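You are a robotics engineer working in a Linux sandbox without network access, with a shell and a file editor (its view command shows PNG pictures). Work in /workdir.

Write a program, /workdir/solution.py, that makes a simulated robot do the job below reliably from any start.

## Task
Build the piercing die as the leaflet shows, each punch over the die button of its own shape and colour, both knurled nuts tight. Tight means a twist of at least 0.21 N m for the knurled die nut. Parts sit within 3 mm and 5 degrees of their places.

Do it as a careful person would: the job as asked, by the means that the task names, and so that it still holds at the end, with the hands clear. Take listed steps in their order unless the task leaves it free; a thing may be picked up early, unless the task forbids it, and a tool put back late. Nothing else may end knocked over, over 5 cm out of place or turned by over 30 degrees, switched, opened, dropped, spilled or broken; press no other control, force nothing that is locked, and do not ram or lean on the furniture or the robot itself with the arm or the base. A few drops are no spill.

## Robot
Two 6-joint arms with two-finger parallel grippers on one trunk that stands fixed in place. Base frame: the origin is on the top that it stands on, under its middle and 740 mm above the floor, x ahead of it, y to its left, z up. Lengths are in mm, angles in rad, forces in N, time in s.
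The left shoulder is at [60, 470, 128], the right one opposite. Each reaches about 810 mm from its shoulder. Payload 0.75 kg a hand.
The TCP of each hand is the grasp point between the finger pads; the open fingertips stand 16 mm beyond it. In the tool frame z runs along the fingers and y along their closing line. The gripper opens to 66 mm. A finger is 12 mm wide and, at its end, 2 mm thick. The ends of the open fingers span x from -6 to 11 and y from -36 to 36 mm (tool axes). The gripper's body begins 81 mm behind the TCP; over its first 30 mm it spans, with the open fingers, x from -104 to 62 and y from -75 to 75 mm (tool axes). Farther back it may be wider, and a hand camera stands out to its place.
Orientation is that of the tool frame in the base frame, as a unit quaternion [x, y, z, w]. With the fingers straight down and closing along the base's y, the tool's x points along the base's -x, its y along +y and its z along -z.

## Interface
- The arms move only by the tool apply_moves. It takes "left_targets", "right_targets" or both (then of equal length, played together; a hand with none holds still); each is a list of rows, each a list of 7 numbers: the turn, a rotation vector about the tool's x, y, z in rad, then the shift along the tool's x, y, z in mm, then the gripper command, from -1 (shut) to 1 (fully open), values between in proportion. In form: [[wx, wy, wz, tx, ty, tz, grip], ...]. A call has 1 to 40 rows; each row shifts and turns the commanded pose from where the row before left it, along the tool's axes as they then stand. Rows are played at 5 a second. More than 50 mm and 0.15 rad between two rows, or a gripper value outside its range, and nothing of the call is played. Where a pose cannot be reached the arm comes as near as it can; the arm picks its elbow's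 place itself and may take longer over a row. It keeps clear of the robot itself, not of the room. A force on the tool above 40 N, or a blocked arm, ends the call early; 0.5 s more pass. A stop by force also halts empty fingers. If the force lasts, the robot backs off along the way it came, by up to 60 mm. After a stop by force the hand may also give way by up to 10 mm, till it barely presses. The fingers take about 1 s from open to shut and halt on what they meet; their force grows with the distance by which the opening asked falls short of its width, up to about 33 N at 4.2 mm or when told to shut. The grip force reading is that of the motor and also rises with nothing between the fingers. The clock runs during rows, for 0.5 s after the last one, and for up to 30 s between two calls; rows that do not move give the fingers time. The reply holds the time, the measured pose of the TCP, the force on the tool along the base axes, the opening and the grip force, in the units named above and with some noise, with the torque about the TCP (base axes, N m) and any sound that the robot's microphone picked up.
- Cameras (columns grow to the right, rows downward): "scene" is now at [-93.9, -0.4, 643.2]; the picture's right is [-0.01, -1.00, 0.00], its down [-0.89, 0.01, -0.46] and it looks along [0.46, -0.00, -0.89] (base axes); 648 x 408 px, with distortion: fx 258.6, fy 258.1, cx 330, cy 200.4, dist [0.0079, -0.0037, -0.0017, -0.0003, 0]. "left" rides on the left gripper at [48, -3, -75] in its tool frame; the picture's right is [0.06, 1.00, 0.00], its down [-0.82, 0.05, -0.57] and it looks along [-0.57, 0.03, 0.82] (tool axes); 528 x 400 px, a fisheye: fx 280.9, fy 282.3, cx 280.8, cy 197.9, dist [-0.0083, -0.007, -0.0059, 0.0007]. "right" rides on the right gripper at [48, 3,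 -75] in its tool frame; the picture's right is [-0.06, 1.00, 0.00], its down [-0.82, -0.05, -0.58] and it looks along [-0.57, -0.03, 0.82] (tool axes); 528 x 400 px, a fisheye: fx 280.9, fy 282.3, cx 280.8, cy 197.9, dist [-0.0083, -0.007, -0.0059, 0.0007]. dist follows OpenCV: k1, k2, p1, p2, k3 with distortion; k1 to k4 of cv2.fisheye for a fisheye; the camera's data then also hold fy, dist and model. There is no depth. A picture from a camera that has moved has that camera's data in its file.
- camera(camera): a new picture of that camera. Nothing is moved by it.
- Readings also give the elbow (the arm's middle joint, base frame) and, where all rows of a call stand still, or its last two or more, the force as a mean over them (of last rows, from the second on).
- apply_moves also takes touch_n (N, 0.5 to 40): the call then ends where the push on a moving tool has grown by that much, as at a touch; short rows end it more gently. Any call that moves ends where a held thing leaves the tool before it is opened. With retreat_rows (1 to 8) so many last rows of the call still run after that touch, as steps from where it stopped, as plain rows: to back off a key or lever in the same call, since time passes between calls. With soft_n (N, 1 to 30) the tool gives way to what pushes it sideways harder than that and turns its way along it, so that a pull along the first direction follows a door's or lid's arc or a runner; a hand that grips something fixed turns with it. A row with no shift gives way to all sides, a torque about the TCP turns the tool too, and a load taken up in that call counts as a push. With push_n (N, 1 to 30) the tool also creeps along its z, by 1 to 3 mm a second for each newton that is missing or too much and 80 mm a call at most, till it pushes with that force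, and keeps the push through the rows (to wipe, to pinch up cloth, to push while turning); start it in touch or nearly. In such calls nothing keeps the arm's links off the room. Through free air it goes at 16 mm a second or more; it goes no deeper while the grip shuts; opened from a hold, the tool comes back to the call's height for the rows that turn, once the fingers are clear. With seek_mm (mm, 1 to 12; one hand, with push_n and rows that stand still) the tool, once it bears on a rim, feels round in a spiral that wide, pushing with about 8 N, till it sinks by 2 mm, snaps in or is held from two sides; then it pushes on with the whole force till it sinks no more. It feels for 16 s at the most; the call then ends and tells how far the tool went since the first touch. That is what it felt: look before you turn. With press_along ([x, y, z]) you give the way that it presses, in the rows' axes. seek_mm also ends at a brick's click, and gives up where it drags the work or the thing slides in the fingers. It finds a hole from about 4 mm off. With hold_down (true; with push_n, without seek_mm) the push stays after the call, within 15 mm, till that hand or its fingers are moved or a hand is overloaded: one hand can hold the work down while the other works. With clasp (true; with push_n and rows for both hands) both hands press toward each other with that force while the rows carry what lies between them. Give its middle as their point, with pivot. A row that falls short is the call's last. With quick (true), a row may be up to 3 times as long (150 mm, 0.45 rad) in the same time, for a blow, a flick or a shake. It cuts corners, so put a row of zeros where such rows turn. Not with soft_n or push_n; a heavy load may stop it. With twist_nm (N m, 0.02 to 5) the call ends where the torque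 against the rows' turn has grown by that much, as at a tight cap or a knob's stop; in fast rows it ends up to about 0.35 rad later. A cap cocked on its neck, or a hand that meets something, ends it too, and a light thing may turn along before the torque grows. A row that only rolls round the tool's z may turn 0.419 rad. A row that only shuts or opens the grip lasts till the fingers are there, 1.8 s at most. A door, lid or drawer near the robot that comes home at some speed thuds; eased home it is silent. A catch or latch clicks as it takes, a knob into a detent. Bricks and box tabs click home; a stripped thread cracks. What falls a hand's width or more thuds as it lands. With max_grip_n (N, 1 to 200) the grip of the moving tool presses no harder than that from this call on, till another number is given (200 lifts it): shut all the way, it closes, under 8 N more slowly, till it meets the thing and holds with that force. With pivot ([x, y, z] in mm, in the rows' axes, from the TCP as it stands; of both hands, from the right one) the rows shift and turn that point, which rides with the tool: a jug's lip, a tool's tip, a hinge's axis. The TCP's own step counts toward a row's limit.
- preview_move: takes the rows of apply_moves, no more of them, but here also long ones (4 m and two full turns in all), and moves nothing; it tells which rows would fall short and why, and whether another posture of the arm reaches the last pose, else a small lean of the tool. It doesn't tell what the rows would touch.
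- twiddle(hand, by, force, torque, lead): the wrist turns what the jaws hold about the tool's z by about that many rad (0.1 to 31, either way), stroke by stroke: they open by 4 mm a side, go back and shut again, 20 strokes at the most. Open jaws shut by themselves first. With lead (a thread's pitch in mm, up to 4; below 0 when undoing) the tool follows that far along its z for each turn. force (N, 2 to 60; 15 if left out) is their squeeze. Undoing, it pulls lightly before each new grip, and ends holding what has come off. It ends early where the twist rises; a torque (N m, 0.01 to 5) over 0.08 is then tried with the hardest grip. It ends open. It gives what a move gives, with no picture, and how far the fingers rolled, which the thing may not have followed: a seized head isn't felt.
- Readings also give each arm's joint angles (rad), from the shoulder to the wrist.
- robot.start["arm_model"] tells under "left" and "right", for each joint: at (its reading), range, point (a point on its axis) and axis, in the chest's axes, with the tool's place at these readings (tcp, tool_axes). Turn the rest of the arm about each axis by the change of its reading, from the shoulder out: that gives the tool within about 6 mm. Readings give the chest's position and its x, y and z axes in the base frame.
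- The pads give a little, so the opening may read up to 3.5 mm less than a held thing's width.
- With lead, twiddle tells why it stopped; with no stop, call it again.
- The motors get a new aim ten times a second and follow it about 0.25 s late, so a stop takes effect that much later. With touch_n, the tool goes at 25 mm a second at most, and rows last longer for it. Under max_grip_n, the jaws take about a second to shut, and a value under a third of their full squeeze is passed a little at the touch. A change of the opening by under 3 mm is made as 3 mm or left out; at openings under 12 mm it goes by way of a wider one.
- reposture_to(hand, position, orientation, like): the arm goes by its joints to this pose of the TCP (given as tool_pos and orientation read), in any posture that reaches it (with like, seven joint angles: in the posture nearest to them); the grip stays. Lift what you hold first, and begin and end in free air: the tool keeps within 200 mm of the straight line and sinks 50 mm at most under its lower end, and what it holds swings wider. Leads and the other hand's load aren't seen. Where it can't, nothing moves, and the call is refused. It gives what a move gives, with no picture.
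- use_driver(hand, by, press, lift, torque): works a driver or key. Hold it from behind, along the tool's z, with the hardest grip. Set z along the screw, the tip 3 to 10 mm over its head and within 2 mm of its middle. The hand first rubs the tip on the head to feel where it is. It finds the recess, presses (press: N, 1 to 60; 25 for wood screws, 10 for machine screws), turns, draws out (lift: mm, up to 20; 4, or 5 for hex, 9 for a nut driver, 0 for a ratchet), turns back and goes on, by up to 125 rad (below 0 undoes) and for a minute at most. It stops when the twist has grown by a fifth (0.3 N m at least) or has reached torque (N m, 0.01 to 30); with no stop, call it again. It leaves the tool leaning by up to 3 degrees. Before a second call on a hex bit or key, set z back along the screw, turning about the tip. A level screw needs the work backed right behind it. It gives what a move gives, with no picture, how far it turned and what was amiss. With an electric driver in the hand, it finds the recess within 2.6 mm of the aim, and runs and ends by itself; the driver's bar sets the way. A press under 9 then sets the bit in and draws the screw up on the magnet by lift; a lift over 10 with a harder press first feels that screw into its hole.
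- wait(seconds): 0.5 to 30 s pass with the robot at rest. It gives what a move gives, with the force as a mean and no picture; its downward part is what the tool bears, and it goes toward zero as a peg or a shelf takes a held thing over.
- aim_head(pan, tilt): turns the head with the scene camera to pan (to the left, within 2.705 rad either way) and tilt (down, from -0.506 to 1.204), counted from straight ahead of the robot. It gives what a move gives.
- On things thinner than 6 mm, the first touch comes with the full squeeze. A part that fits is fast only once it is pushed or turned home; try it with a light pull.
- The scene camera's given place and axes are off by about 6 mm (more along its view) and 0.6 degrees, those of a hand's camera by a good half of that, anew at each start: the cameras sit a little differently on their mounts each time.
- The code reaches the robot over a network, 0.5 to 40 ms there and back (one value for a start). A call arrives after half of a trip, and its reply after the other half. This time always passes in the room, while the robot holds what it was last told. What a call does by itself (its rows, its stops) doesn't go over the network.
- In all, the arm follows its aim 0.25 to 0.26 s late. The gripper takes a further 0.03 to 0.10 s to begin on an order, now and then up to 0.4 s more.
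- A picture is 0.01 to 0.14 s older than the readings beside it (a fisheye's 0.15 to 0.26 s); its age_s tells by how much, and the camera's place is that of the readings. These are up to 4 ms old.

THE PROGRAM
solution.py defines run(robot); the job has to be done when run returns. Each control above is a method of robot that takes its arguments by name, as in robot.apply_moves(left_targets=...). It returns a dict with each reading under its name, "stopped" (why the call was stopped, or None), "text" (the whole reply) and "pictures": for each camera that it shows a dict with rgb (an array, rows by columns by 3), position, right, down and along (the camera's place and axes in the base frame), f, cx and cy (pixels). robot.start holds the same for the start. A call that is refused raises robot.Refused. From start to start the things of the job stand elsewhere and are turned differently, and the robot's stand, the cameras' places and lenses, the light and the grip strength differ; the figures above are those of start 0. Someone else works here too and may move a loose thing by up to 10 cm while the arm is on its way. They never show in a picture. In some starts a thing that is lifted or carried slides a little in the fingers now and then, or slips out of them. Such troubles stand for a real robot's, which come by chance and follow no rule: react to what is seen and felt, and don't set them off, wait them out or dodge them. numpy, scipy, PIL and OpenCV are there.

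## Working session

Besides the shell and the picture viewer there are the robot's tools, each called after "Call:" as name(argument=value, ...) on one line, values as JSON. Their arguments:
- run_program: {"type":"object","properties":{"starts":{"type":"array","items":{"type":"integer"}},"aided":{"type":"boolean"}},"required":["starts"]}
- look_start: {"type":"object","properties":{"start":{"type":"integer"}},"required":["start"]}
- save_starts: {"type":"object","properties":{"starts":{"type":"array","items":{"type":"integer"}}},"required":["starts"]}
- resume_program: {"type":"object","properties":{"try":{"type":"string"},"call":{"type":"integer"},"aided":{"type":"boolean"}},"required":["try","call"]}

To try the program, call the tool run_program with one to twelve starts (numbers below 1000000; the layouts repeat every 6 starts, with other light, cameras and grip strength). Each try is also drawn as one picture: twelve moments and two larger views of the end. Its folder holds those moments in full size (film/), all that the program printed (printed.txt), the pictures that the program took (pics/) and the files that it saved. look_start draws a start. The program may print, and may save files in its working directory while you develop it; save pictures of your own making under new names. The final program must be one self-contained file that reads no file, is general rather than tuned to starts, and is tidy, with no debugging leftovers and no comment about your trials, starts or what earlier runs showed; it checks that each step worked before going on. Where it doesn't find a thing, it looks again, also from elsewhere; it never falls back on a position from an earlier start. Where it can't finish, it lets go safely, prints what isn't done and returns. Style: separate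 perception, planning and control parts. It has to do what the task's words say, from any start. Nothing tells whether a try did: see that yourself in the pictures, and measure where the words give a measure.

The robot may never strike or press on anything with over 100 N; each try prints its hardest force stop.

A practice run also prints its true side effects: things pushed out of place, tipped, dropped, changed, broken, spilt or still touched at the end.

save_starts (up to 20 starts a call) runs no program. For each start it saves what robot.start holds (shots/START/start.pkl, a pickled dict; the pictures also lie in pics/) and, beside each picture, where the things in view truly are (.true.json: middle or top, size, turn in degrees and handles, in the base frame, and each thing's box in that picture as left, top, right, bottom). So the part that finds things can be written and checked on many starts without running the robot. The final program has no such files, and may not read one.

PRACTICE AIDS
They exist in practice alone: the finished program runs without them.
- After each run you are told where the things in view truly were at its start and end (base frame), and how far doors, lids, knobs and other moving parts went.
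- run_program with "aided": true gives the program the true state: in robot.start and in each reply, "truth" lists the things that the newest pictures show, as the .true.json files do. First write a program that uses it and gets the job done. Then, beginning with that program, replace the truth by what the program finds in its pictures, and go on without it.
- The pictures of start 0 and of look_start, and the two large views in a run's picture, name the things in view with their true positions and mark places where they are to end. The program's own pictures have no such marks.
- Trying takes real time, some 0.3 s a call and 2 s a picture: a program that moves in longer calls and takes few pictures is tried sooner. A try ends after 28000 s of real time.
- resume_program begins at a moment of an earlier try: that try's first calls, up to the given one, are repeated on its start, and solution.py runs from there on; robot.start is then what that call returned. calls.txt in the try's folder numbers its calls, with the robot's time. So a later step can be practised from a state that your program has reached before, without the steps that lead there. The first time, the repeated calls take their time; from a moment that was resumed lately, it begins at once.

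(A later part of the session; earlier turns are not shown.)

```bash
cd /workdir; cat src/30_arm*; cat src/35_world*
```

```text
# ================================================================ arm model

JOINTS = [0, 1, 3, 4, 5, 6]


class Kinematics:
    """The arm as its motors tell it."""

    def __init__(self, start, side):
        model = start['arm_model'][side]
        chest = frame(np.array(start['chest axes']).T, start['chest position'])
        self.rest = np.array(model['at'])[JOINTS]
        self.limits = np.array(model['range'])[JOINTS]
        self.points = carry(chest, np.array(model['point'])[JOINTS])
        axes = np.array(model['axis'])[JOINTS] @ chest[:3, :3].T
        self.axes = axes / np.linalg.norm(axes, axis=1)[:, None]
        self.tool = chest @ frame(nearest_rotation(np.array(model['tool_axes']).T), model['tcp'])
        self.shoulder = self.points[1]
        self.wrist = carry(invert(self.tool), self.points[4])
        self.span = np.linalg.norm(self.points[2] - self.points[1]) + np.linalg.norm(self.points[4] - self.points[2])

    def chain(self, joints):
        """The tool's pose, and a point on and the direction of each joint's axis."""
        rotation, offset = np.eye(3), np.zeros(3)
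        points, axes = np.empty((6, 3)), np.empty((6, 3))
        for k, angle in enumerate(joints - self.rest):
            points[k], axes[k] = rotation @ self.points[k] + offset, rotation @ self.axes[k]
            rotation = rotation @ rotation_of(self.axes[k] * angle)
            offset = points[k] - rotation @ self.points[k]
        return frame(rotation, offset) @ self.tool, points, axes

    def pose(self, joints):
        return self.chain(joints)[0]

    def solve(self, target, seed):
        """The joints nearest to seed that put the tool at target, or None."""
        joints = np.array(seed, float)
        for _ in range(40):
            pose, points, axes = self.chain(joints)
            miss = np.r_[target[:3, 3] - pose[:3, 3], vector_of(target[:3, :3] @ pose[:3, :3].T)]
            if np.abs(miss[:3]).max() < 0.003 and np.abs(miss[3:]).max() < 2e-5:
                return joints
            jacobian = np.vstack([np.cross(axes, pose[:3, 3] - points).T, axes.T])
            step = np.linalg.solve(jacobian + 1e-9 * np.eye(6), miss)
            joints += step * min(1, 0.4 / np.abs(step).max())
        return None

    def reconcile(self, reading, joints):
        """The joints that agree best with both rounded readings, the tool's pose and the joints' angles."""
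        pose, points, axes = self.chain(joints)
        jacobian = np.vstack([np.cross(axes, pose[:3, 3] - points).T / 0.08, axes.T / 0.001])
        miss = np.r_[(reading - pose)[:3, 3] / 0.08, vector_of(reading[:3, :3] @ pose[:3, :3].T) / 0.001]
        return joints + np.linalg.solve(jacobian.T @ jacobian + np.eye(6) / 0.0004 ** 2, jacobian.T @ miss)

    def stretch(self, target):
        """The share of its full length that the arm needs to put the tool at target."""
        return np.linalg.norm(carry(target, self.wrist) - self.shoulder) / self.span

    def seed(self, target):
        """An elbow-up posture with the hand hanging down near target."""
        out = carry(target, self.wrist) - self.shoulder
        sense = self.axes[0][2]
        swing = np.arctan2(out[1], out[0])
        roll = sense * wrap(swing - heading(target))
        return np.array([sense * swing, 0.1, 1.5, 0.0, 1.55, roll])

    def levers(self, joints, point):
        """Torque on each joint, in N m, per newton that pulls a point in the tool's frame down."""
        pose, points, axes = self.chain(joints)
        return np.cross(axes, carry(pose, point) - points) @ -UP / 1000

    def burden(self, joints, payload):
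        """Rough torque on each joint from the arm's own weight and a payload in kg, in N m."""
        pose, points, axes = self.chain(joints)
        masses = ((2, 0.9, 0.3 * points[1] + 0.7 * points[2]), (3, 0.5, (points[2] + points[3]) / 2),
                  (4, 0.4, (points[3] + points[4]) / 2), (6, 0.8, carry(pose, (-10, 0, -110))),
                  (6, payload, carry(pose, (0, 0, TIP_Z))))
        torque = np.zeros(6)
        for count, mass, centre in masses:
            lever = centre - points[:count]
            torque[:count] += (axes[:count, 1] * lever[:, 0] - axes[:count, 0] * lever[:, 1]) * mass * 0.00981
        return torque


Sighting = namedtuple('Sighting', 'joints burden tool pivot information visit')


class Calibration:
    """Where the tool truly is, learnt from pictures of things whose place is known.

    The unknowns are the joints' offsets, their give under the arm's weight, a twist
    at the arm's foot, one at the tool, and a small one that holds for the present visit only.
    """

    DOUBT = np.r_[0.025, 0.025, 0.025, 0.05, 0.05, 0.05, 1e-6, 0.001, 0.002, 0.008, 0.008, 1e-6,
                  7, 7, 1.0, 0.002, 0.002, 0.025, 1.2, 1.2, 2.0, 0.007, 0.007, 0.007,
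                  0.35, 0.35, 0.35, 0.002, 0.002, 0.002]

    def __init__(self, kinematics):
        self.kinematics = kinematics
        self.centre = np.eye(4)
        self.payload = 0.0
        self.values = np.zeros(len(self.DOUBT))
        self.covariance = np.diag(self.DOUBT ** 2)
        self.sightings = []
        self.visit = 0

    def burden(self, joints):
        return self.kinematics.burden(joints, self.payload)

    def _bend(self, burden):
        return self.values[:6] + self.values[6:12] * burden

    def _foot(self, present=True):
        return about(self.centre, self.values[12:18] + present * self.values[24:])

    def _pose(self, joints, burden, present):
        flange = self.kinematics.pose(joints + self._bend(burden))
        return self._foot(present) @ flange @ from_twist(self.values[18:24])

    def pose(self, joints):
        return self._pose(joints, self.burden(joints), True)

    def solve(self, target, seed):
        """The readings at which the tool truly is at target, or None."""
        flange = invert(self._foot()) @ target @ invert(from_twist(self.values[18:24]))
        bent = self.kinematics.solve(flange, seed + self.values[:6])
        return None if bent is None else bent - self._bend(self.burden(bent - self.values[:6]))

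    def _jacobian(self, joints, burden, pivot, present):
        pose, points, axes = self.kinematics.chain(joints + self._bend(burden))
        screws = np.vstack([np.cross(points, axes).T, axes.T])
        foot = adjoint(self.centre)
        return adjoint(invert(pivot)) @ np.hstack([screws, screws * burden, foot, adjoint(pose), foot * present])

    def motion(self, joints, pivot):
        """The tool's twist, in pivot's axes, per unit of each joint."""
        return self._jacobian(joints, self.burden(joints), pivot, True)[:, :6]

    def doubt(self, joints, pivot):
        """Covariance, in pivot's axes, of the error of pose(joints)."""
        jacobian = self._jacobian(joints, self.burden(joints), pivot, True)
        return jacobian @ self.covariance @ jacobian.T + spread(0.4, 0.4, 0.002, 0.002)

    def new_visit(self):
        self.visit += 1
        self.values[24:] = 0
        self._refit()

    def learn(self, joints, tool, pivot, information):
        self.sightings.append(Sighting(joints, self.burden(joints), tool, pivot, information, self.visit))
        self.sightings = self.sightings[:10] + self.sightings[10:][-30:]
        self._refit()

    def _refit(self):
        for _ in range(3 if len(self.sightings) < 10 else 2):
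            normal = np.diag(self.DOUBT ** -2.0)
            pull = -normal @ self.values
            for joints, burden, tool, pivot, information, visit in self.sightings:
                present = visit == self.visit
                slop = spread(0.25, 0.3, 0.0012, 0.0008) if present else spread(0.45, 0.5, 0.0025, 0.002)
                weight = information @ np.linalg.inv(np.eye(6) + slop @ information)
                miss = to_twist(invert(pivot) @ tool @ invert(self._pose(joints, burden, present)) @ pivot)
                if len(self.sightings) > 4:
                    weight = weight / max(1.0, miss @ weight @ miss / 25)
                jacobian = self._jacobian(joints, burden, pivot, present)
                normal += jacobian.T @ weight @ jacobian
                pull += jacobian.T @ weight @ miss
            self.covariance = np.linalg.inv(normal)
            self.values += self.covariance @ pull


class Friction:
    """By how much each joint's command has to lead it.

    The lead is a sag plus a band on the side of travel; both grow with the joint's load.
    Columns: sag, sag per N m, band, band per N m.
    """

    USUAL_LOAD = np.array([0, 6.3, 3.7, 0, 0, 0])
    GUESS = np.array([[-2, 0, 2.8, 0], [-15, -6.5, 18, 3.5], [-3, -7, 7, 1],
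                      [10, 0, 3.5, 0], [-1, -10, 4, 0], [-4, 0, 3.5, 0]]) * 1e-3
    DOUBT = np.array([[2, 0, 1, 0], [8, 2, 4, 1.2], [5, 3, 2, 1],
                      [6, 8, 1.5, 0], [5, 8, 1.5, 0], [4, 0, 1.5, 0]]) * 1e-3
    SCATTER = np.array([1.4, 2.0, 2.2, 2.0, 2.0, 2.2]) * 1e-3

    def __init__(self):
        self.values = self.GUESS.copy()
        self.covariance = np.array([np.diag(row ** 2) for row in self.DOUBT])

    def state(self):
        return self.values.copy(), self.covariance.copy()

    def restore(self, state):
        self.values, self.covariance = state

    def _terms(self, burden, directions):
        load = burden - self.USUAL_LOAD
        return np.c_[np.ones(6), load, directions, directions * load]

    def lead(self, burden, directions):
        return (self._terms(burden, directions) * self.values).sum(1)

    def learn(self, burden, directions, lead, stuck):
        """Take in the lead at which each driven joint came to rest; a stuck one needs more than that."""
        terms = self._terms(burden, directions)
        surprises = lead - self.lead(burden, directions)
        for k in np.flatnonzero(directions):
            if stuck[k] and surprises[k] * directions[k] < 0:
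                continue
            covariance = self.covariance[k] + np.diag(np.array([0.55, 0, 0.25, 0]) * self.SCATTER[k]) ** 2
            gain = covariance @ terms[k] / (terms[k] @ covariance @ terms[k] + self.SCATTER[k] ** 2)
            self.values[k] += gain * (surprises[k] + stuck[k] * directions[k] * 0.001)
            self.covariance[k] = covariance - np.outer(gain, terms[k] @ covariance)
        self.values[:, 2] = np.clip(self.values[:, 2], 0.4 * self.GUESS[:, 2], 2 * self.GUESS[:, 2])

# ==================================================== what is known of the table

STOCK = [seat.kind for seats in STEPS for seat in seats]
RACKED = [PILLAR, PILLAR, *PUNCHES.values()]
GOOD_FIT = 0.45


def levelled(pose, z, height):
    """The upright pose, at that z, that agrees with pose at that height above the thing's foot."""
    return planar(*carry(pose, (0, 0, height))[:2], heading(pose), z)


class Thing:
    """A part, and what is known of its place."""

    def __init__(self, kind, pose):
        self.kind, self.pose = kind, pose
        self.seat = None
        self.seen_by = None
        self.shunned = []

    @property
    def body(self):
        return Body(self.kind.shape, self.pose)


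class World:
    """The die, the rack and the parts.  The die, as the head first saw it, is the reference for all."""

    def __init__(self, shoulders):
        self.robot = Body(robot_shape(shoulders), np.eye(4))
        self.die = self.rack = None
        self.things = []
        self.table_top = None
        self.pin_scores = np.zeros(2)

    def bodies(self, *without):
        fixed = [self.robot, Body(BASE.shape, self.die), Body(RACK.shape, self.rack)]
        return fixed + [thing.body for thing in self.things if thing not in without]

    def near(self, pose, *without):
        return [body for body in self.bodies(*without)[1:] if distance(body.pose, pose) < 190]

    def vacant(self, seats):
        return [seat for seat in seats if not any(thing.seat is seat for thing in self.things)]

    def depth_of(self, thing):
        """How far a thing has to be drawn straight up before it is free."""
        if any(distance(thing.pose, self.rack @ socket) < 14 for socket in RACK_SOCKETS):
            return RACK.shape.height - thing.pose[2, 3]
        seats = [seat for seats in STEPS for seat in seats if seat.kind is thing.kind
                 and np.linalg.norm((self.die @ seat.place - thing.pose)[:2, 3]) < 14]
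        return max([seat.place[2, 3] + seat.entry - thing.pose[2, 3] for seat in seats] + [0.0])

    def survey(self, view):
        survey = Survey(view, [self.robot])
        finds = survey.share_out([BASE]) + survey.share_out([RACK, STRIPPER, PLATE, SHOE])
        self.die = next(find.pose for find in finds if find.kind is BASE)
        self.rack = next(find.pose for find in finds if find.kind is RACK)
        finds += survey.rack_contents(self.rack, RACKED)
        finds += survey.share_out([SPRING, SPRING, NUT, NUT, *BUTTONS.values()])
        self.things = [Thing(find.kind, find.pose) for find in finds if find.kind.width]
        self.table_top = survey.table_top([find.pose for find in finds])

    def resurvey(self, view):
        """Find the loose things again."""
        loose = [thing for thing in self.things if not thing.seat]
        survey = Survey(view, self.bodies(*loose))
        missing = [thing for thing in loose if not survey.confirms(thing.kind, thing.pose, self.near(thing.pose, thing))]
        survey.explain([thing.body for thing in loose if thing not in missing])
        trace('missing', [thing.kind.name for thing in missing])  #dev
        for find in survey.share_out([thing.kind for thing in missing]):
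            thing = min((thing for thing in missing if thing.kind is find.kind), key=lambda thing: distance(thing.pose, find.pose))
            missing.remove(thing)
            thing.pose, thing.seen_by = find.pose, None
            trace('found', thing.kind.name, show(find.pose), round(find.merit, 2))  #dev

    def sight_die(self, arm, picture):
        """Teach an arm where it truly is, from a picture that shows the die."""
        view, tool = arm.view(picture), arm.pose
        others = self.near(self.die)[1:]
        fit = locate(view, BASE.shape, self.die, arm.calibration.doubt(arm.joints, self.die), others)
        trace_fit('die', view, BASE.shape, self.die, fit, others)  #dev
        if fit.quality < GOOD_FIT or fit.count < 40:
            return None
        arm.calibration.learn(arm.joints, self.die @ invert(fit.pose) @ tool, self.die, fit.information)
        arm.carry_load()
        return fit

    def weigh_pins(self, view):
        """Gather evidence on which of the die's long sides the pins are."""
        for k, die in enumerate((self.die, self.die @ turn(z=np.pi))):
            fit = align(view, BASE.shape, die, die, die, spread(0.3, 0.3, 0.001, 0.001), reaches=(2,))
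            self.pin_scores[k] += np.sum(fit.scores.get('pin', 0))

    def orient_die(self):
        trace('pins', self.pin_scores)  #dev
        if self.pin_scores[1] > self.pin_scores[0]:
            self.die, self.pin_scores = self.die @ turn(z=np.pi), self.pin_scores[::-1]

    def examine(self, arm, picture, thing):
        """Find a resting thing near where it is believed to be; returns its pose as the arm reckons it, or None."""
        kind, view = thing.kind, arm.view(picture)
        pivot = frame(position=carry(thing.pose, kind.shape.middle))
        size = np.ptp(kind.shape.corners, axis=0)[:2].max()
        spins = [0.0]
        if thing.seen_by == arm.side:
            doubt = spread(1.5, 0, 0, min(0.04, 2 / size) * bool(kind.turns))
        else:
            doubt = spread(5, 0, 0, min(0.12, 8 / size) * bool(kind.turns))
            spins = {1: [0.0, np.pi], 4: [0.0, -np.pi / 6, np.pi / 6]}.get(kind.turns, spins)
        covariance, others = doubt + arm.calibration.doubt(arm.joints, pivot), self.near(thing.pose, thing)
        fits = [locate(view, kind.shape, thing.pose @ turn(z=spin), covariance, others, pivot) for spin in spins]
        fit = max(fits, key=lambda fit: fit.quality + label_score(fit, 'pin', 'round', 'cross', 'shank'))
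        if len(fits) > 1: trace('examine', kind.name, [(round(f.quality, 2), round(label_score(f, 'pin', 'round', 'cross', 'shank'), 2)) for f in fits])  #dev
        trace_fit(kind.name, view, kind.shape, thing.pose, fit, others)  #dev
        if fit.quality < GOOD_FIT:
            return None
        thing.pose, thing.seen_by = levelled(fit.pose, thing.pose[2, 3], kind.shape.height), arm.side
        return fit.pose

    def examine_load(self, arm, picture, fresh=False):
        """Find how the held thing sits in the fingers; returns whether it shows there.

        One picture tells depth poorly, so the simplest account that fits is taken: the thing
        has stayed, or it has slid straight down, or it has also swung about the closing line.
        """
        thing, view, tool = arm.load, arm.view(picture), arm.pose
        kind, others = thing.kind, self.near(thing.pose, thing)
        pivot = planar(*carry(tool, (TIP_X, 0, TIP_Z - 4))[:2], heading(tool), carry(tool, (TIP_X, 0, TIP_Z - 4))[2])
        spin = 0.05 if kind.turns and not kind.closings else 0.008

        def account(across, down, swing):
            covariance = np.diag(np.array([across, 0.5, down, 0.002, swing, spin]) ** 2)
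            return locate(view, kind.shape, thing.pose, covariance, others, pivot)

        def change(fit):
            return to_twist(invert(pivot) @ fit.pose @ invert(thing.pose) @ pivot)

        stayed, slid, swung = account(1.0, 0.01, 0.002), account(0.02, 3, 0.002), account(1.5, 3, 0.06)
        if swung.quality < GOOD_FIT:
            swung = max(swung, account(3, 5, 0.15), key=lambda fit: fit.quality)
        if fresh or abs(change(stayed)[0]) < 0.6:
            fit = stayed if stayed.quality > slid.quality - 0.08 else slid
        else:
            fit = slid if slid.quality > stayed.quality - 0.05 else stayed
        if swung.quality > fit.quality + 0.1:
            fit = swung
        trace('  load', 'stayed' if fit is stayed else 'SLID' if fit is slid else 'SWUNG', *(f'{f.quality:.2f} {(change(f) / (1, 1, 1, DEG, DEG, DEG)).round(1)}' for f in (stayed, slid, swung)))  #dev
        trace_fit('held ' + kind.name, view, kind.shape, thing.pose, fit, others)  #dev
        if fit.quality < GOOD_FIT - 0.05:
            return False
        arm.held = invert(tool) @ about(pivot, change(fit) * (0.6 if fit is stayed and not fresh else 1)) @ thing.pose
        arm.carry_load()
        return True

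    def examine_seated(self, arm, picture, thing, place, covariance):
        """Find a thing in the die; returns its pose, or None."""
        view, others = arm.view(picture), self.near(self.die, thing)
        fit = locate(view, thing.kind.shape, place, covariance, others)
        trace_fit('seated ' + thing.kind.name, view, thing.kind.shape, place, fit, others)  #dev
        return fit.pose if fit.quality > GOOD_FIT and fit.count > 20 else None

    def play(self, arm, picture, seat):
        """How far the parts that guide a seat's part lie from their places, as a motion of the seat."""
        leading = PILLAR if seat.kind in (SPRING, PLATE) else PLATE
        guides = [thing for thing in self.things if thing.seat and thing.kind is leading
                  and (seat.kind is not SPRING or distance(thing.seat.place, seat.place) < 40)]
        twists = []
        for guide in guides:
            doubt = spread(0.2, 0.05, 0.008, 0) if leading is PILLAR else spread(0.8, 0.1, 0.001, 0.005)
            place = self.die @ guide.seat.place
            pose = self.examine_seated(arm, picture, guide, place, doubt)
            if pose is not None:
                guide.pose = levelled(pose, place[2, 3], guide.kind.shape.height)
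            twists.append([*(guide.pose - place)[:3, 3], 0, 0, wrap(heading(guide.pose) - heading(place)) * (leading is PLATE)])
        return about(frame(position=self.die[:3, 3]), np.mean(twists, 0)) if twists else np.eye(4)
```

```bash
cd /workdir; cat src/40_planning*
```

```text
# ================================================================= planning

OPEN_GAP = 66.0
DOWN = turn(y=np.pi)
FINGER_SECTIONS = np.array([(16, -1.6, 8.4, 0, 2.5), (-22, -16, 16.5, 3.7, 19), (-38, -22, 20, 5.3, 23),
                            (-46, -27, 33, 5.5, 27), (-70, -27, 33, 5.5, 27)])
HAND_BOXES = [((-33, 33), (-76, 76), (-115, -70)), ((-38, 38), (-40, 40), (-235, -115)),
              ((38, 66), (-14, 14), (-100, -68)), ((-104, -33), (-30, 30), (-125, -81))]
TRANSIT_MARGIN, TRANSIT_HEADROOM = 14, 22


def hand_at(place, lean=0.0):
    """The tool's pose with its fingertips at place, pointing down and leaning about their closing line."""
    return place @ DOWN @ turn(y=lean) @ shift(-TIP_X, 0, -TIP_Z)


def looking_at(point, reach, yaw, lean=0.0):
    """The tool's pose that shows a point from that far off, in the part of the picture free of fingers."""
    axes = planar(0, 0, yaw) @ DOWN @ turn(y=lean)
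    return shift(*point) @ axes @ shift(reach * np.sin(0.3) - 48, 0, 75 - reach * np.cos(0.3))


def between(start, end, stride=25.0, swing=0.12):
    """Evenly spaced poses from just after start to end."""
    vector = vector_of(start[:3, :3].T @ end[:3, :3])
    count = int(max(1, np.ceil(distance(start, end) / stride), np.ceil(np.linalg.norm(vector) / swing)))
    return [frame(start[:3, :3] @ rotation_of(vector * share), start[:3, 3] + share * (end - start)[:3, 3])
            for share in np.arange(1, count + 1) / count]


def box_points(spans, spacing):
    axes = [np.linspace(low, high, int(np.ceil((high - low) / spacing)) + 1) for low, high in spans]
    points = np.stack(np.meshgrid(*axes, indexing='ij'), -1).reshape(-1, 3)
    return points[((points == points.min(0)) | (points == points.max(0))).any(1)]


@lru_cache(maxsize=64)
def hand_points(gap):
    """Points on the outside of the hand, in the tool's frame."""
    points = [box_points(spans, 12) for spans in HAND_BOXES]
    for z in np.arange(16, -70, -4.0):
        x0, x1, y0, y1 = (np.interp(-z, -FINGER_SECTIONS[:, 0], column) for column in FINGER_SECTIONS.T[1:])
        for side in SIDES:
            points.append(box_points(((x0, x1), (y0 + gap / 2, y1 + gap / 2), (z, z)), 6) * (1, side, 1))
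    return np.vstack(points)


def load_points(kind, held):
    """Points on the outside of a held part, in the tool's frame."""
    return carry(held, np.vstack([kind.shape.fixed_edges.points[::3], kind.shape.corners]))


def pole_gap(points):
    """How near some points come to the head's pole, which leans back."""
    ahead = points[:, 0] - 24 + 0.12 * np.maximum(points[:, 2] - 80, 0)
    return np.hypot(np.maximum(ahead, 0), np.maximum(np.abs(points[:, 1]) - 23, 0)).min()


class Chart:
    """How high things stand above each spot of the table."""

    FINE = 2

    def __init__(self, bodies):
        self.heights = np.zeros(np.multiply(GRID.shape[:2], self.FINE), np.uint8)
        solids = [carry(pose, solid.corners) for shape, pose in bodies for solid in shape.solids]
        for corners in sorted(solids, key=lambda corners: corners[:, 2].max()):
            if corners[:, 2].max() < 255:
                paint(self.heights, cells(corners)[:, ::-1] * self.FINE, round(corners[:, 2].max()))
        self._grown = {}

    def shortfall(self, points, margin):
        """By how much some points would have to rise to clear all that lies within margin of them."""
        if margin not in self._grown:
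            self._grown[margin] = cv2.dilate(self.heights, disc(round(margin / CELL * self.FINE)))
        at = np.clip(np.round(cells(points) * self.FINE).astype(int), 0, np.subtract(self.heights.shape, 1))
        return float((self._grown[margin][at[:, 0], at[:, 1]] - points[:, 2]).max())

    def lift(self, pose, points):
        """How far to raise the tool from pose for it to travel freely."""
        return max(0.0, self.shortfall(carry(pose, points), TRANSIT_MARGIN) + TRANSIT_HEADROOM)


def posture(calibration, target):
    """The joints that put the tool at target with room to spare, or None."""
    kinematics = calibration.kinematics
    if kinematics.stretch(target) > 0.985:
        return None
    joints = calibration.solve(target, kinematics.seed(target))
    if joints is None or np.abs(joints[3]) > 1.3 or joints[4] < 0.2:
        return None
    return joints if (joints > kinematics.limits[:, 0] + 0.1).all() and (joints < kinematics.limits[:, 1] - 0.1).all() else None


def drawn_in(calibration, pose, stretch=0.96):
    """The pose, moved toward the shoulder until the arm needs no more than that share of its length."""
    kinematics = calibration.kinematics
    inward = (kinematics.shoulder - pose[:3, 3]) * (1, 1, 0)
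    for _ in range(30):
        if kinematics.stretch(pose) > stretch:
            pose = shift(*(0.015 * inward)) @ pose
    return pose


def swing(calibration, postures):
    """The tool's poses as the joints go evenly through some postures."""
    poses = []
    for start, end in zip(postures, postures[1:]):
        count = int(np.ceil(np.abs((end - start) / (0.055, 0.06, 0.07, 0.1, 0.1, 0.11)).max() + 1e-6))
        poses += [calibration.pose(start + (end - start) * k / count) for k in range(1, count + 1)]
    return poses


def routes(calibration, start, target, chart, points):
    """Ways for the tool from start to target: straight up, across by the joints, straight down."""
    clear = [shift(z=chart.lift(pose, points)) @ pose for pose in (start, target)]
    room = min(25, min(pole_gap(carry(pose, points)) for pose in (start, target)) - 2)
    for detour, (rise, stretch) in product((0, 70, 140), ((0, 0.985), (25, 0.96), (55, 0.96), (95, 0.96), (25, 0.85),
                                                         (70, 0.85), (70, 0.75), (130, 0.8))):
        top = max(pose[2, 3] for pose in clear) + rise
        raised = [drawn_in(calibration, shift(x=detour * (pose[0, 3] < 150), z=top - pose[2, 3] if rise else 0) @ pose, stretch)
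                  for pose in clear]
        postures = [posture(calibration, pose) for pose in raised]
        if any(joints is None for joints in postures):
            continue
        across = between(clear[0], raised[0]) + swing(calibration, postures) + between(raised[1], clear[1])
        swept = [carry(pose, points) for pose in across]
        if all(chart.shortfall(at, TRANSIT_MARGIN - 3) < 6 - TRANSIT_HEADROOM and pole_gap(at) > room for at in swept):
            poses = [start, *between(start, clear[0], 15), *across, *between(clear[1], target, 15)]
            yield [pose for before, pose in zip(poses, poses[1:]) if not np.allclose(before, pose, atol=2e-3)] or [target]


# A leg carries a part to goal; hold is the tool's pose in the part's frame.
Leg = namedtuple('Leg', 'side hold goal final cost')
BEARINGS = 24
LEANS = np.array([0, -10, 10, -20, 20, -30, 30, -45, 45]) * DEG
RELAY_COST = 7.0
HOVER = 70


def grip_opening(kind):
    return kind.width + 12


def hold_of(kind, bearing, lean, tips):
    place = planar(0, 0, bearing * 2 * np.pi / BEARINGS, tips + 4 * abs(np.sin(lean)))
    return hand_at(place, lean) @ shift(x=TIP_X if kind is NUT else 0)


class Planner:
    """Chooses arm and grasp for a part, and a stop on the table if no single grasp will do."""

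    def __init__(self, calibrations, kind, others, table_top):
        self.calibrations, self.kind, self.table_top = calibrations, kind, table_top
        self.chart = Chart(others)
        self.hand = hand_points(grip_opening(kind))
        self.frontier = GRID[table_top][:, 0].max() + 20
        self.bearings = range(0, BEARINGS, BEARINGS // kind.closings if kind.closings else 1)

    def cost(self, side, pose, hold):
        """How awkward it is for an arm to hold the part like that at pose; inf if it can't."""
        calibration, tool = self.calibrations[side], pose @ hold
        slant = np.arccos(np.clip(-tool[2, 2], -1, 1))
        if slant > 48 * DEG or abs(tool[2, 1]) > 0.1 or calibration.kinematics.stretch(tool) > 0.975:
            return np.inf
        points = carry(tool, self.hand)
        gap = pole_gap(points)
        column = np.linalg.norm(points[:, :2] - calibration.kinematics.points[0, :2], axis=1).min()
        if gap < 12 or self.chart.shortfall(points, 1.5) > -1:
            return np.inf
        loaded = np.vstack([self.hand, load_points(self.kind, invert(hold))])
        clear = shift(z=max(self.chart.lift(tool, loaded), 45)) @ tool
        if posture(calibration, clear) is None:
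            return np.inf
        joints = posture(calibration, tool)
        if joints is None:
            return np.inf
        pivots = calibration.kinematics.chain(joints)[1]
        gap = min(gap, pole_gap(np.linspace(pivots[2], pivots[4], 12)) - 30)
        tight = sum(cost for margin, cost in ((4, 3), (7, 1), (12, 0.4)) if self.chart.shortfall(points, margin) > 0)
        sideways = np.hypot(*(carry(invert(pose), carry(tool, (48, 0, -75)))[:2]))
        return (tight + (slant / (20 * DEG)) ** 2 + (max(0, calibration.kinematics.stretch(clear) - 0.86) / 0.06) ** 2
                + (max(0, 35 - gap) / 12) ** 2 + (max(0, 45 - sideways) / 12) ** 2 + 0.03 * joints[5] ** 2
                + (max(0, 115 - column) / 15) ** 2 + 2 * joints[3] ** 2
                + (max(0, points[:, 0].max() - self.frontier) / 25) ** 2)

    def table(self, pose, leans):
        """The cost of every grasp on the part at pose."""
        costs = {(side, bearing, lean, tips): 0.5 * rank + self.cost(side, pose, hold_of(self.kind, bearing, lean, tips))
                 for side, bearing, lean, (rank, tips) in product(self.calibrations, self.bearings, leans, enumerate(self.kind.tips))}
        return {grasp: cost for grasp, cost in costs.items() if np.isfinite(cost)}

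    def legs(self, takes, goal, puts, final):
        """All legs that join a way of taking the part with a way of putting it at goal, the best first."""
        period = BEARINGS // self.kind.turns if self.kind.turns else 1
        best = {}
        for (side, bearing, *rest), cost in puts.items():
            key = (side, bearing % period, *rest)
            best[key] = min(best.get(key, (np.inf, 0)), (cost, bearing))
        legs = []
        for (side, bearing, *rest), cost in takes.items():
            if (side, bearing % period, *rest) in best:
                more, ending = best[(side, bearing % period, *rest)]
                spin = turn(z=(ending - bearing) * 2 * np.pi / BEARINGS)
                legs.append(Leg(side, hold_of(self.kind, bearing, *rest), goal @ spin, final, cost + more))
        return sorted(legs, key=lambda leg: leg.cost)

    def spots(self, pose, goal, count=3):
        """Free places on the table, in easy reach of both arms, where the part could be stood."""
        footprint = load_points(self.kind, np.eye(4)) * (1, 1, 0)
        first, last = heading(pose), heading(goal)
        yaws = [first + share * wrap(last - first) for share in (0.5, 0.25, 0.75)] if self.kind.closings == 2 else [last]
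        spots = []
        for x, y, yaw in product(range(90, 360, 15), range(-270, 271, 15), yaws):
            spot = planar(x, y, yaw)
            points = carry(spot, footprint)
            rows, columns = np.round(cells(points)).astype(int).T
            if self.table_top[rows, columns].mean() > 0.95 and self.chart.shortfall(points, 12) <= 0:
                reach = max(distance(spot, frame(position=calibration.kinematics.shoulder))
                            for calibration in self.calibrations.values())
                crowding = sum(30 for margin in (20, 30) if self.chart.shortfall(points, margin) > 0)
                spots.append((reach + crowding + max(0, 120 - pole_gap(points)), spot))
        chosen = []
        for _, spot in sorted(spots, key=lambda pair: pair[0]):
            if len(chosen) < count and all(distance(spot, other) > 50 or abs(heading(invert(other) @ spot)) > 0.3 for other in chosen):
                chosen.append(spot)
        return chosen

    def resting_place(self, side, pose, hold):
        """Where an arm can stand the part that it holds."""
        spots = [spot @ turn(z=spin) for spot in self.spots(pose, pose, 8) for spin in np.arange(12) * np.pi / 6]
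        spot = min(spots, key=lambda spot: self.cost(side, spot, hold), default=None)
        if spot is None or np.isinf(self.cost(side, spot, hold)):
            raise Setback(f'there is no room to put the {self.kind.name} down')
        return spot

    def way_to(self, leg, pose, start, rise):
        """A way from start down to the part, if there is one and it leads on to the leg's goal; else None."""
        calibration = self.calibrations[leg.side]
        loaded = np.vstack([hand_points(round(self.kind.width)), load_points(self.kind, invert(leg.hold))])
        hover = drawn_in(calibration, shift(z=HOVER) @ pose @ leg.hold, 0.975)
        there, onward = (next(routes(calibration, first, last, self.chart, points), None) for first, last, points in (
            (start, hover, hand_points(66)), (hover, shift(z=rise) @ leg.goal @ leg.hold, loaded)))
        return there + between(hover, pose @ leg.hold) if there and onward else None

    def choose(self, pose, goal, passable, shunned=()):
        """The best leg that is passable and unlike the shunned ones, or None."""
        def like(leg, others):
            return sum(leg.side == other.side and leg.final == other.final
                       and np.linalg.norm(to_twist(invert(leg.hold) @ other.hold)[3:]) < 0.2 for other in others)
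        barred = []
        for leg in sorted(self.plan(pose, goal), key=lambda leg: leg.cost + 3 * like(leg, shunned)):
            if len(barred) < 16 and not like(leg, barred):
                if passable(leg):
                    return leg
                barred.append(leg)
        return None

    def plan(self, pose, goal):
        """First legs for getting the part from pose to goal, the best first."""
        legs = self.legs(self.table(pose, LEANS[:1]), goal, self.table(goal, LEANS[:1]), True)
        if legs and legs[0].cost < 0.7:
            return legs
        takes = self.table(pose, LEANS)
        puts = self.table(goal, LEANS[:1] if self.kind is NUT else LEANS)
        legs = self.legs(takes, goal, puts, True)
        relay = RELAY_COST * (2 if self.kind.shape.height > 2 * self.kind.width else 1)
        if not legs or legs[0].cost > relay - 2:
            for spot in self.spots(pose, goal):
                stops = self.table(spot, LEANS)
                onward = self.legs(stops, goal, puts, True)
                if onward:
                    legs += [leg._replace(cost=leg.cost + relay + onward[0].cost)
                             for leg in self.legs(takes, spot, stops, False)]
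        return sorted(legs, key=lambda leg: leg.cost)
```

```bash
cd /workdir; cat src/50_control*
```

```text
# ================================================================== control

SUBSETS = np.array(list(product((False, True), repeat=6)))
SHOULDER, ELBOW, ROLL, LIGHT_JOINTS = 1, 2, 5, [0, 4, 5]
STIFFNESS = np.array([150, 250, 300, 100, 100, 15])  # N m per rad


class Arm:
    """One arm with its gripper and its camera; its moves make up for sag and friction."""

    def __init__(self, robot, side):
        self.robot, self.side = robot, side
        self.kinematics = Kinematics(robot.start, side)
        self.calibration = Calibration(self.kinematics)
        self.friction = Friction()
        self.opening = OPEN_GAP
        self.load = self.held = None
        self._read(robot.start)
        self._aim_at_reading()
        self.mount = invert(self.command) @ View.stated_pose(robot.start['pictures'][side])

    def _read(self, reply):
        side = self.side
        self.reply = reply
        self.reading = frame(quaternion_rotation(reply[side + '_orientation']), reply[side + '_tool_pos'])
        self.joints = self.kinematics.reconcile(self.reading, np.array(reply[side + '_joint angles'])[JOINTS])
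        self.gap = reply[side + '_finger_gap']
        self.carry_load()

    def carry_load(self):
        if self.load:
            self.load.pose = self.pose @ self.held

    def _aim_at_reading(self):
        self.aim = self.joints.copy()
        self.command = self.kinematics.pose(self.aim)

    @property
    def pose(self):
        return self.calibration.pose(self.joints)

    def _rows(self, aims, stride=45.0, swing=0.14):
        rows, command = [], self.command
        for aim in aims:
            for step in between(command, self.kinematics.pose(aim), stride, swing):
                twist = np.round(to_twist(invert(command) @ step), 9)
                rows.append([*twist[3:].tolist(), *twist[:3].tolist(), 2 * self.opening / OPEN_GAP - 1])
                command = step
        return rows

    def _play(self, aims):
        rows = self._rows(aims)
        self.aim, self.command = aims[-1], self.kinematics.pose(aims[-1])
        return self._send(rows)

    def _send(self, rows, **options):
        """Play some rows; returns why the robot stopped early, if it did."""
        for first in range(0, len(rows), 40):
            self._read(self.robot.apply_moves(**{self.side + '_targets': rows[first:first + 40]}, **options))
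            stop = self.reply['stopped']
            if self._lost_aim():
                return stop or 'out of reach'
        return None

    def _lost_aim(self):
        """Whether the robot has changed the command by itself; if so, agree on it anew."""
        text = self.reply['text']
        lost = self.reply['stopped'] or 'short by' in text or distance(self.command, self.reading) > 90
        if lost:
            trace('lost aim', tell(self.reply))  #dev
            self.rebase()
        return lost

    def rebase(self):
        self._aim_at_reading()
        try:
            self._read(self.robot.reposture_to(
                hand=self.side, position=self.command[:3, 3].tolist(), like=self.reply[self.side + '_joint angles'],
                orientation=rotation_quaternion(self.command[:3, :3])))
            trace('rebase', tell(self.reply), show(invert(self.command) @ self.reading))  #dev
        except self.robot.Refused:
            self._aim_at_reading()

    def _postures(self, poses):
        postures = [self.joints]
        for pose in poses:
            postures.append(self.calibration.solve(pose, postures[-1]))
            if postures[-1] is None:
                raise Setback('a pose is out of reach')
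        return postures[1:]

    def can_follow(self, poses, margin=0.0):
        """Ask the robot whether it would get through these poses, with a margin to itself at the last."""
        last = poses[-1]
        towards = [(post - last[:3, 3]) * (1, 1, 0) for post in (self.kinematics.points[0], np.zeros(3))]
        probes = [shift(*(margin * (way / np.linalg.norm(way) - UP))) @ last for way in towards] if margin else []
        try:
            postures = self._postures(poses + probes)
            sampled = postures[len(poses) - 1::-(len(poses) // 36 + 1)][::-1] + postures[len(poses):]
            rows = self._rows(sampled, 1000, 3)
            return 'every row is in reach' in self.robot.preview_move(**{self.side + '_targets': rows})['text']
        except (Setback, self.robot.Refused):
            return False

    def _drive(self, postures, learn=True):
        aims, aim, last = [], self.aim, self.joints
        for wanted in postures:
            steps = np.where(np.abs(wanted - last) > 0.0006, wanted - last, 0)
            lead = self.friction.lead(self.calibration.burden(wanted), np.sign(steps))
            aim, last = np.where(steps, wanted + lead, aim), np.where(steps, wanted, last)
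            aims.append(aim)
        before = self.joints
        stop = self._play(aims + aims[-1:] * (2 if len(aims) > 1 else 1))
        if stop:
            raise Setback(f'the {self.side} arm was stopped: {stop}')
        if learn:
            stuck = (self.joints - before) * np.sign(steps) < 0.0006 if len(postures) == 1 else np.zeros(6, bool)
            self.friction.learn(self.calibration.burden(self.joints), np.sign(steps), self.aim - self.joints, stuck)

    def follow(self, poses):
        """Go through the poses, starting and ending gently."""
        postures = [self.joints, *self._postures(poses)]
        count = len(poses)
        stations = [0.3, *range(1, count), count - 0.45, count - 0.15, count]
        self._drive([np.array([np.interp(at, range(count + 1), column) for column in zip(*postures)]) for at in stations])

    def move(self, target, stride=15.0):
        self.follow(between(self.pose, target, stride))

    def height(self, point):
        return carry(self.pose, point)[2]

    def _motion(self, point):
        return self.calibration.motion(self.joints, frame(position=carry(self.pose, point)))

    def _best_steps(self, target, point, tolerance, subsets, scatter):
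        """A step toward target by those joints whose help outweighs their scatter."""
        wanted = self._postures([target])[0] - self.joints
        motion = self._motion(point) / np.array(tolerance)[:, None]
        miss, noise = motion @ wanted, (np.linalg.norm(motion, axis=0) * scatter) ** 2
        options = []
        for subset in subsets:
            steps = np.zeros(6)
            steps[subset] = np.linalg.lstsq(motion[:, subset], miss, rcond=None)[0]
            options.append((np.sum((miss - motion @ steps) ** 2) + 0.6 * noise[subset].sum(), steps))
        return min(options, key=lambda option: option[0])[1]

    def _step(self, steps):
        worthwhile = np.abs(steps).max() > 0.0006
        if worthwhile:
            self._drive([self.joints + steps])
        return worthwhile

    def settle(self, target, point, tolerance, tries=1):
        """Close in on target; point is the spot, in the tool's frame, that the tolerance is for."""
        for _ in range(tries):
            if not self._step(self._best_steps(target, point, tolerance, SUBSETS, Friction.SCATTER)):
                return

    def _ease(self, joint, direction):
        """Take the strain off one joint, so that it stays put or is ready to go that way."""
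        aim = self.aim.copy()
        aim[joint] = (self.joints + self.friction.lead(self.calibration.burden(self.joints), np.full(6, direction)))[joint]
        return aim

    def line_up(self, target, point, tolerance, tries):
        """Trim the light joints until the shoulder alone would lower the tool onto target.

        They move in coarse, uneven steps, so the joints that do the same job take turns.
        """
        subsets, others = SUBSETS[SUBSETS[:, SHOULDER] & ~SUBSETS[:, ELBOW]], np.arange(6) != SHOULDER
        self.aim = self._ease(ELBOW, 0)
        self.aim = self._ease(SHOULDER, 0.6)
        self._play([self.aim])
        for count in range(tries):
            scatter = Friction.SCATTER * ((0.45, 0, 1, 1.2, 0.75, 1) if count % 3 == 1 else (1, 0, 1, 0.8, 0.75, 1))
            steps = self._best_steps(target, point, tolerance, subsets, scatter) * others
            trace_arm(self, f'  trim {(steps * 1e3).round()}', target, point)  #dev
            if not self._step(steps):
                return

    def sink(self, point, height, push):
        """Lower a point in the tool's frame by the shoulder alone; returns False if so many newtons are not enough."""
        lever = -self._motion(point)[2, SHOULDER]
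        for _ in range(14):
            left, sliding = self.height(point) - height, self._ease(SHOULDER, 1)[SHOULDER]
            room = sliding + push * lever / 1000 / STIFFNESS[SHOULDER] - self.aim[SHOULDER]
            if left < 0.7 or room < 0.001:
                break
            aim = self.aim.copy()
            aim[SHOULDER] = max(aim[SHOULDER], sliding - 0.005)
            aim[SHOULDER] += min(min(left, 2.5) / lever, room)
            if self._play([aim, aim]):
                break
        return self.height(point) - height < 0.7

    def rub(self, point, radius, wiggle):
        """Go once round a circle with the light joints, turning to and fro by wiggle; the push stays as it is."""
        middle, motion = self.aim, self._motion(point)[np.ix_([0, 1, 5], LIGHT_JOINTS)]
        angles = np.linspace(0, 2.5 * np.pi, 16)
        swings = np.zeros((len(angles) + 2, 6))
        swings[1:-1, LIGHT_JOINTS] = np.linalg.solve(
            motion, [radius * np.cos(angles), radius * np.sin(angles), wiggle * np.sin(2.4 * angles)]).T
        bands = self.friction.values[:, 2] * np.sign(np.diff(swings, axis=0))
        self._play([*(middle + swings[1:] + bands), middle])

    def glide(self, target, point, tolerance, stride, push):
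        """Go straight up or down to target in short steps; returns False if a push of so many newtons is not enough."""
        def ahead():
            return carry(target, point)[2] - self.height(point)
        sense, stalls, friction = np.sign(ahead()), 0, self.friction.state()
        for _ in range(int(abs(ahead())) + 12):
            left, force = ahead(), min(push, 4.0 * (stalls - 1))
            if sense * left < 0.8:
                return True
            step = sense * np.clip(abs(left), 2, stride)
            if force > 0:
                self.friction.restore(friction)
                self.press(target, point, -sense * force)
            else:
                self.settle(shift(z=step - left) @ target, point, tolerance)
            trace_arm(self, f'glide {force}', target, point)  #dev
            if sense * (left - ahead()) > max(0.9, 0.25 * abs(step)):
                stalls, friction = 0, self.friction.state()
            elif force >= push:
                break
            else:
                stalls += 1
        self.friction.restore(friction)
        return False

    def _pressing(self, target, point, force):
        """The command that bears straight down on a point in the tool's frame, keeping it over target."""
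        level = shift(z=self.height(point) - carry(target, point)[2]) @ target
        levers = self.kinematics.levers(self.joints, point)
        directions = np.sign(levers * force) * (np.abs(levers) > 0.1)
        lead = self.friction.lead(self.calibration.burden(self.joints), directions)
        return self._postures([level])[0] + lead + levers * force / STIFFNESS

    def press(self, target, point, force):
        aim = self._pressing(target, point, force)
        self._play([(self.aim + aim) / 2, aim, aim, aim])

    def relax(self):
        """Take the strain off the joints without moving them."""
        self._play([self.joints + self.friction.lead(self.calibration.burden(self.joints), np.zeros(6))])

    def roll(self, angle, pace, **options):
        """Turn the hand about its own axis, clockwise seen from behind; returns why the robot stopped early."""
        count, grip = int(np.ceil(abs(angle) / pace)), 2 * self.opening / OPEN_GAP - 1
        self.command = self.command @ turn(z=angle)
        self.aim = self.kinematics.solve(self.command, self.aim - angle * (np.arange(6) == ROLL))
        return self._send([[0, 0, float(angle / count), 0, 0, 0, grip]] * count, **options)

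    def roll_room(self, sense):
        """How far the hand can roll clockwise (sense 1) or back (-1)."""
        pose, points, room = self.pose, hand_points(round(self.gap)), 0.0
        while abs(self.joints[ROLL] - sense * room) < 2.7 and pole_gap(carry(pose @ turn(z=sense * (room + 0.1)), points)) > 14:
            room += 0.1
        return room

    @property
    def twist(self):
        """The torque, in N m, with which the hand turns clockwise."""
        return float(np.dot(self.reply[self.side + '_wrist_torque'], -self.pose[:3, 2]))

    def grip(self, opening):
        if min(opening, OPEN_GAP) != self.opening:
            self.opening = min(opening, OPEN_GAP)
            self._play([self.aim] * 3)

    def holds(self, width):
        return abs(self.gap + 1 - width) < 3.5

    def picture(self):
        return self.robot.camera(camera=self.side)['pictures'][self.side]

    def view(self, picture=None):
        tool = self.pose
        return View(picture or self.picture(), tool @ self.mount, [Body(finger_shape(round(self.gap)), tool)])
```

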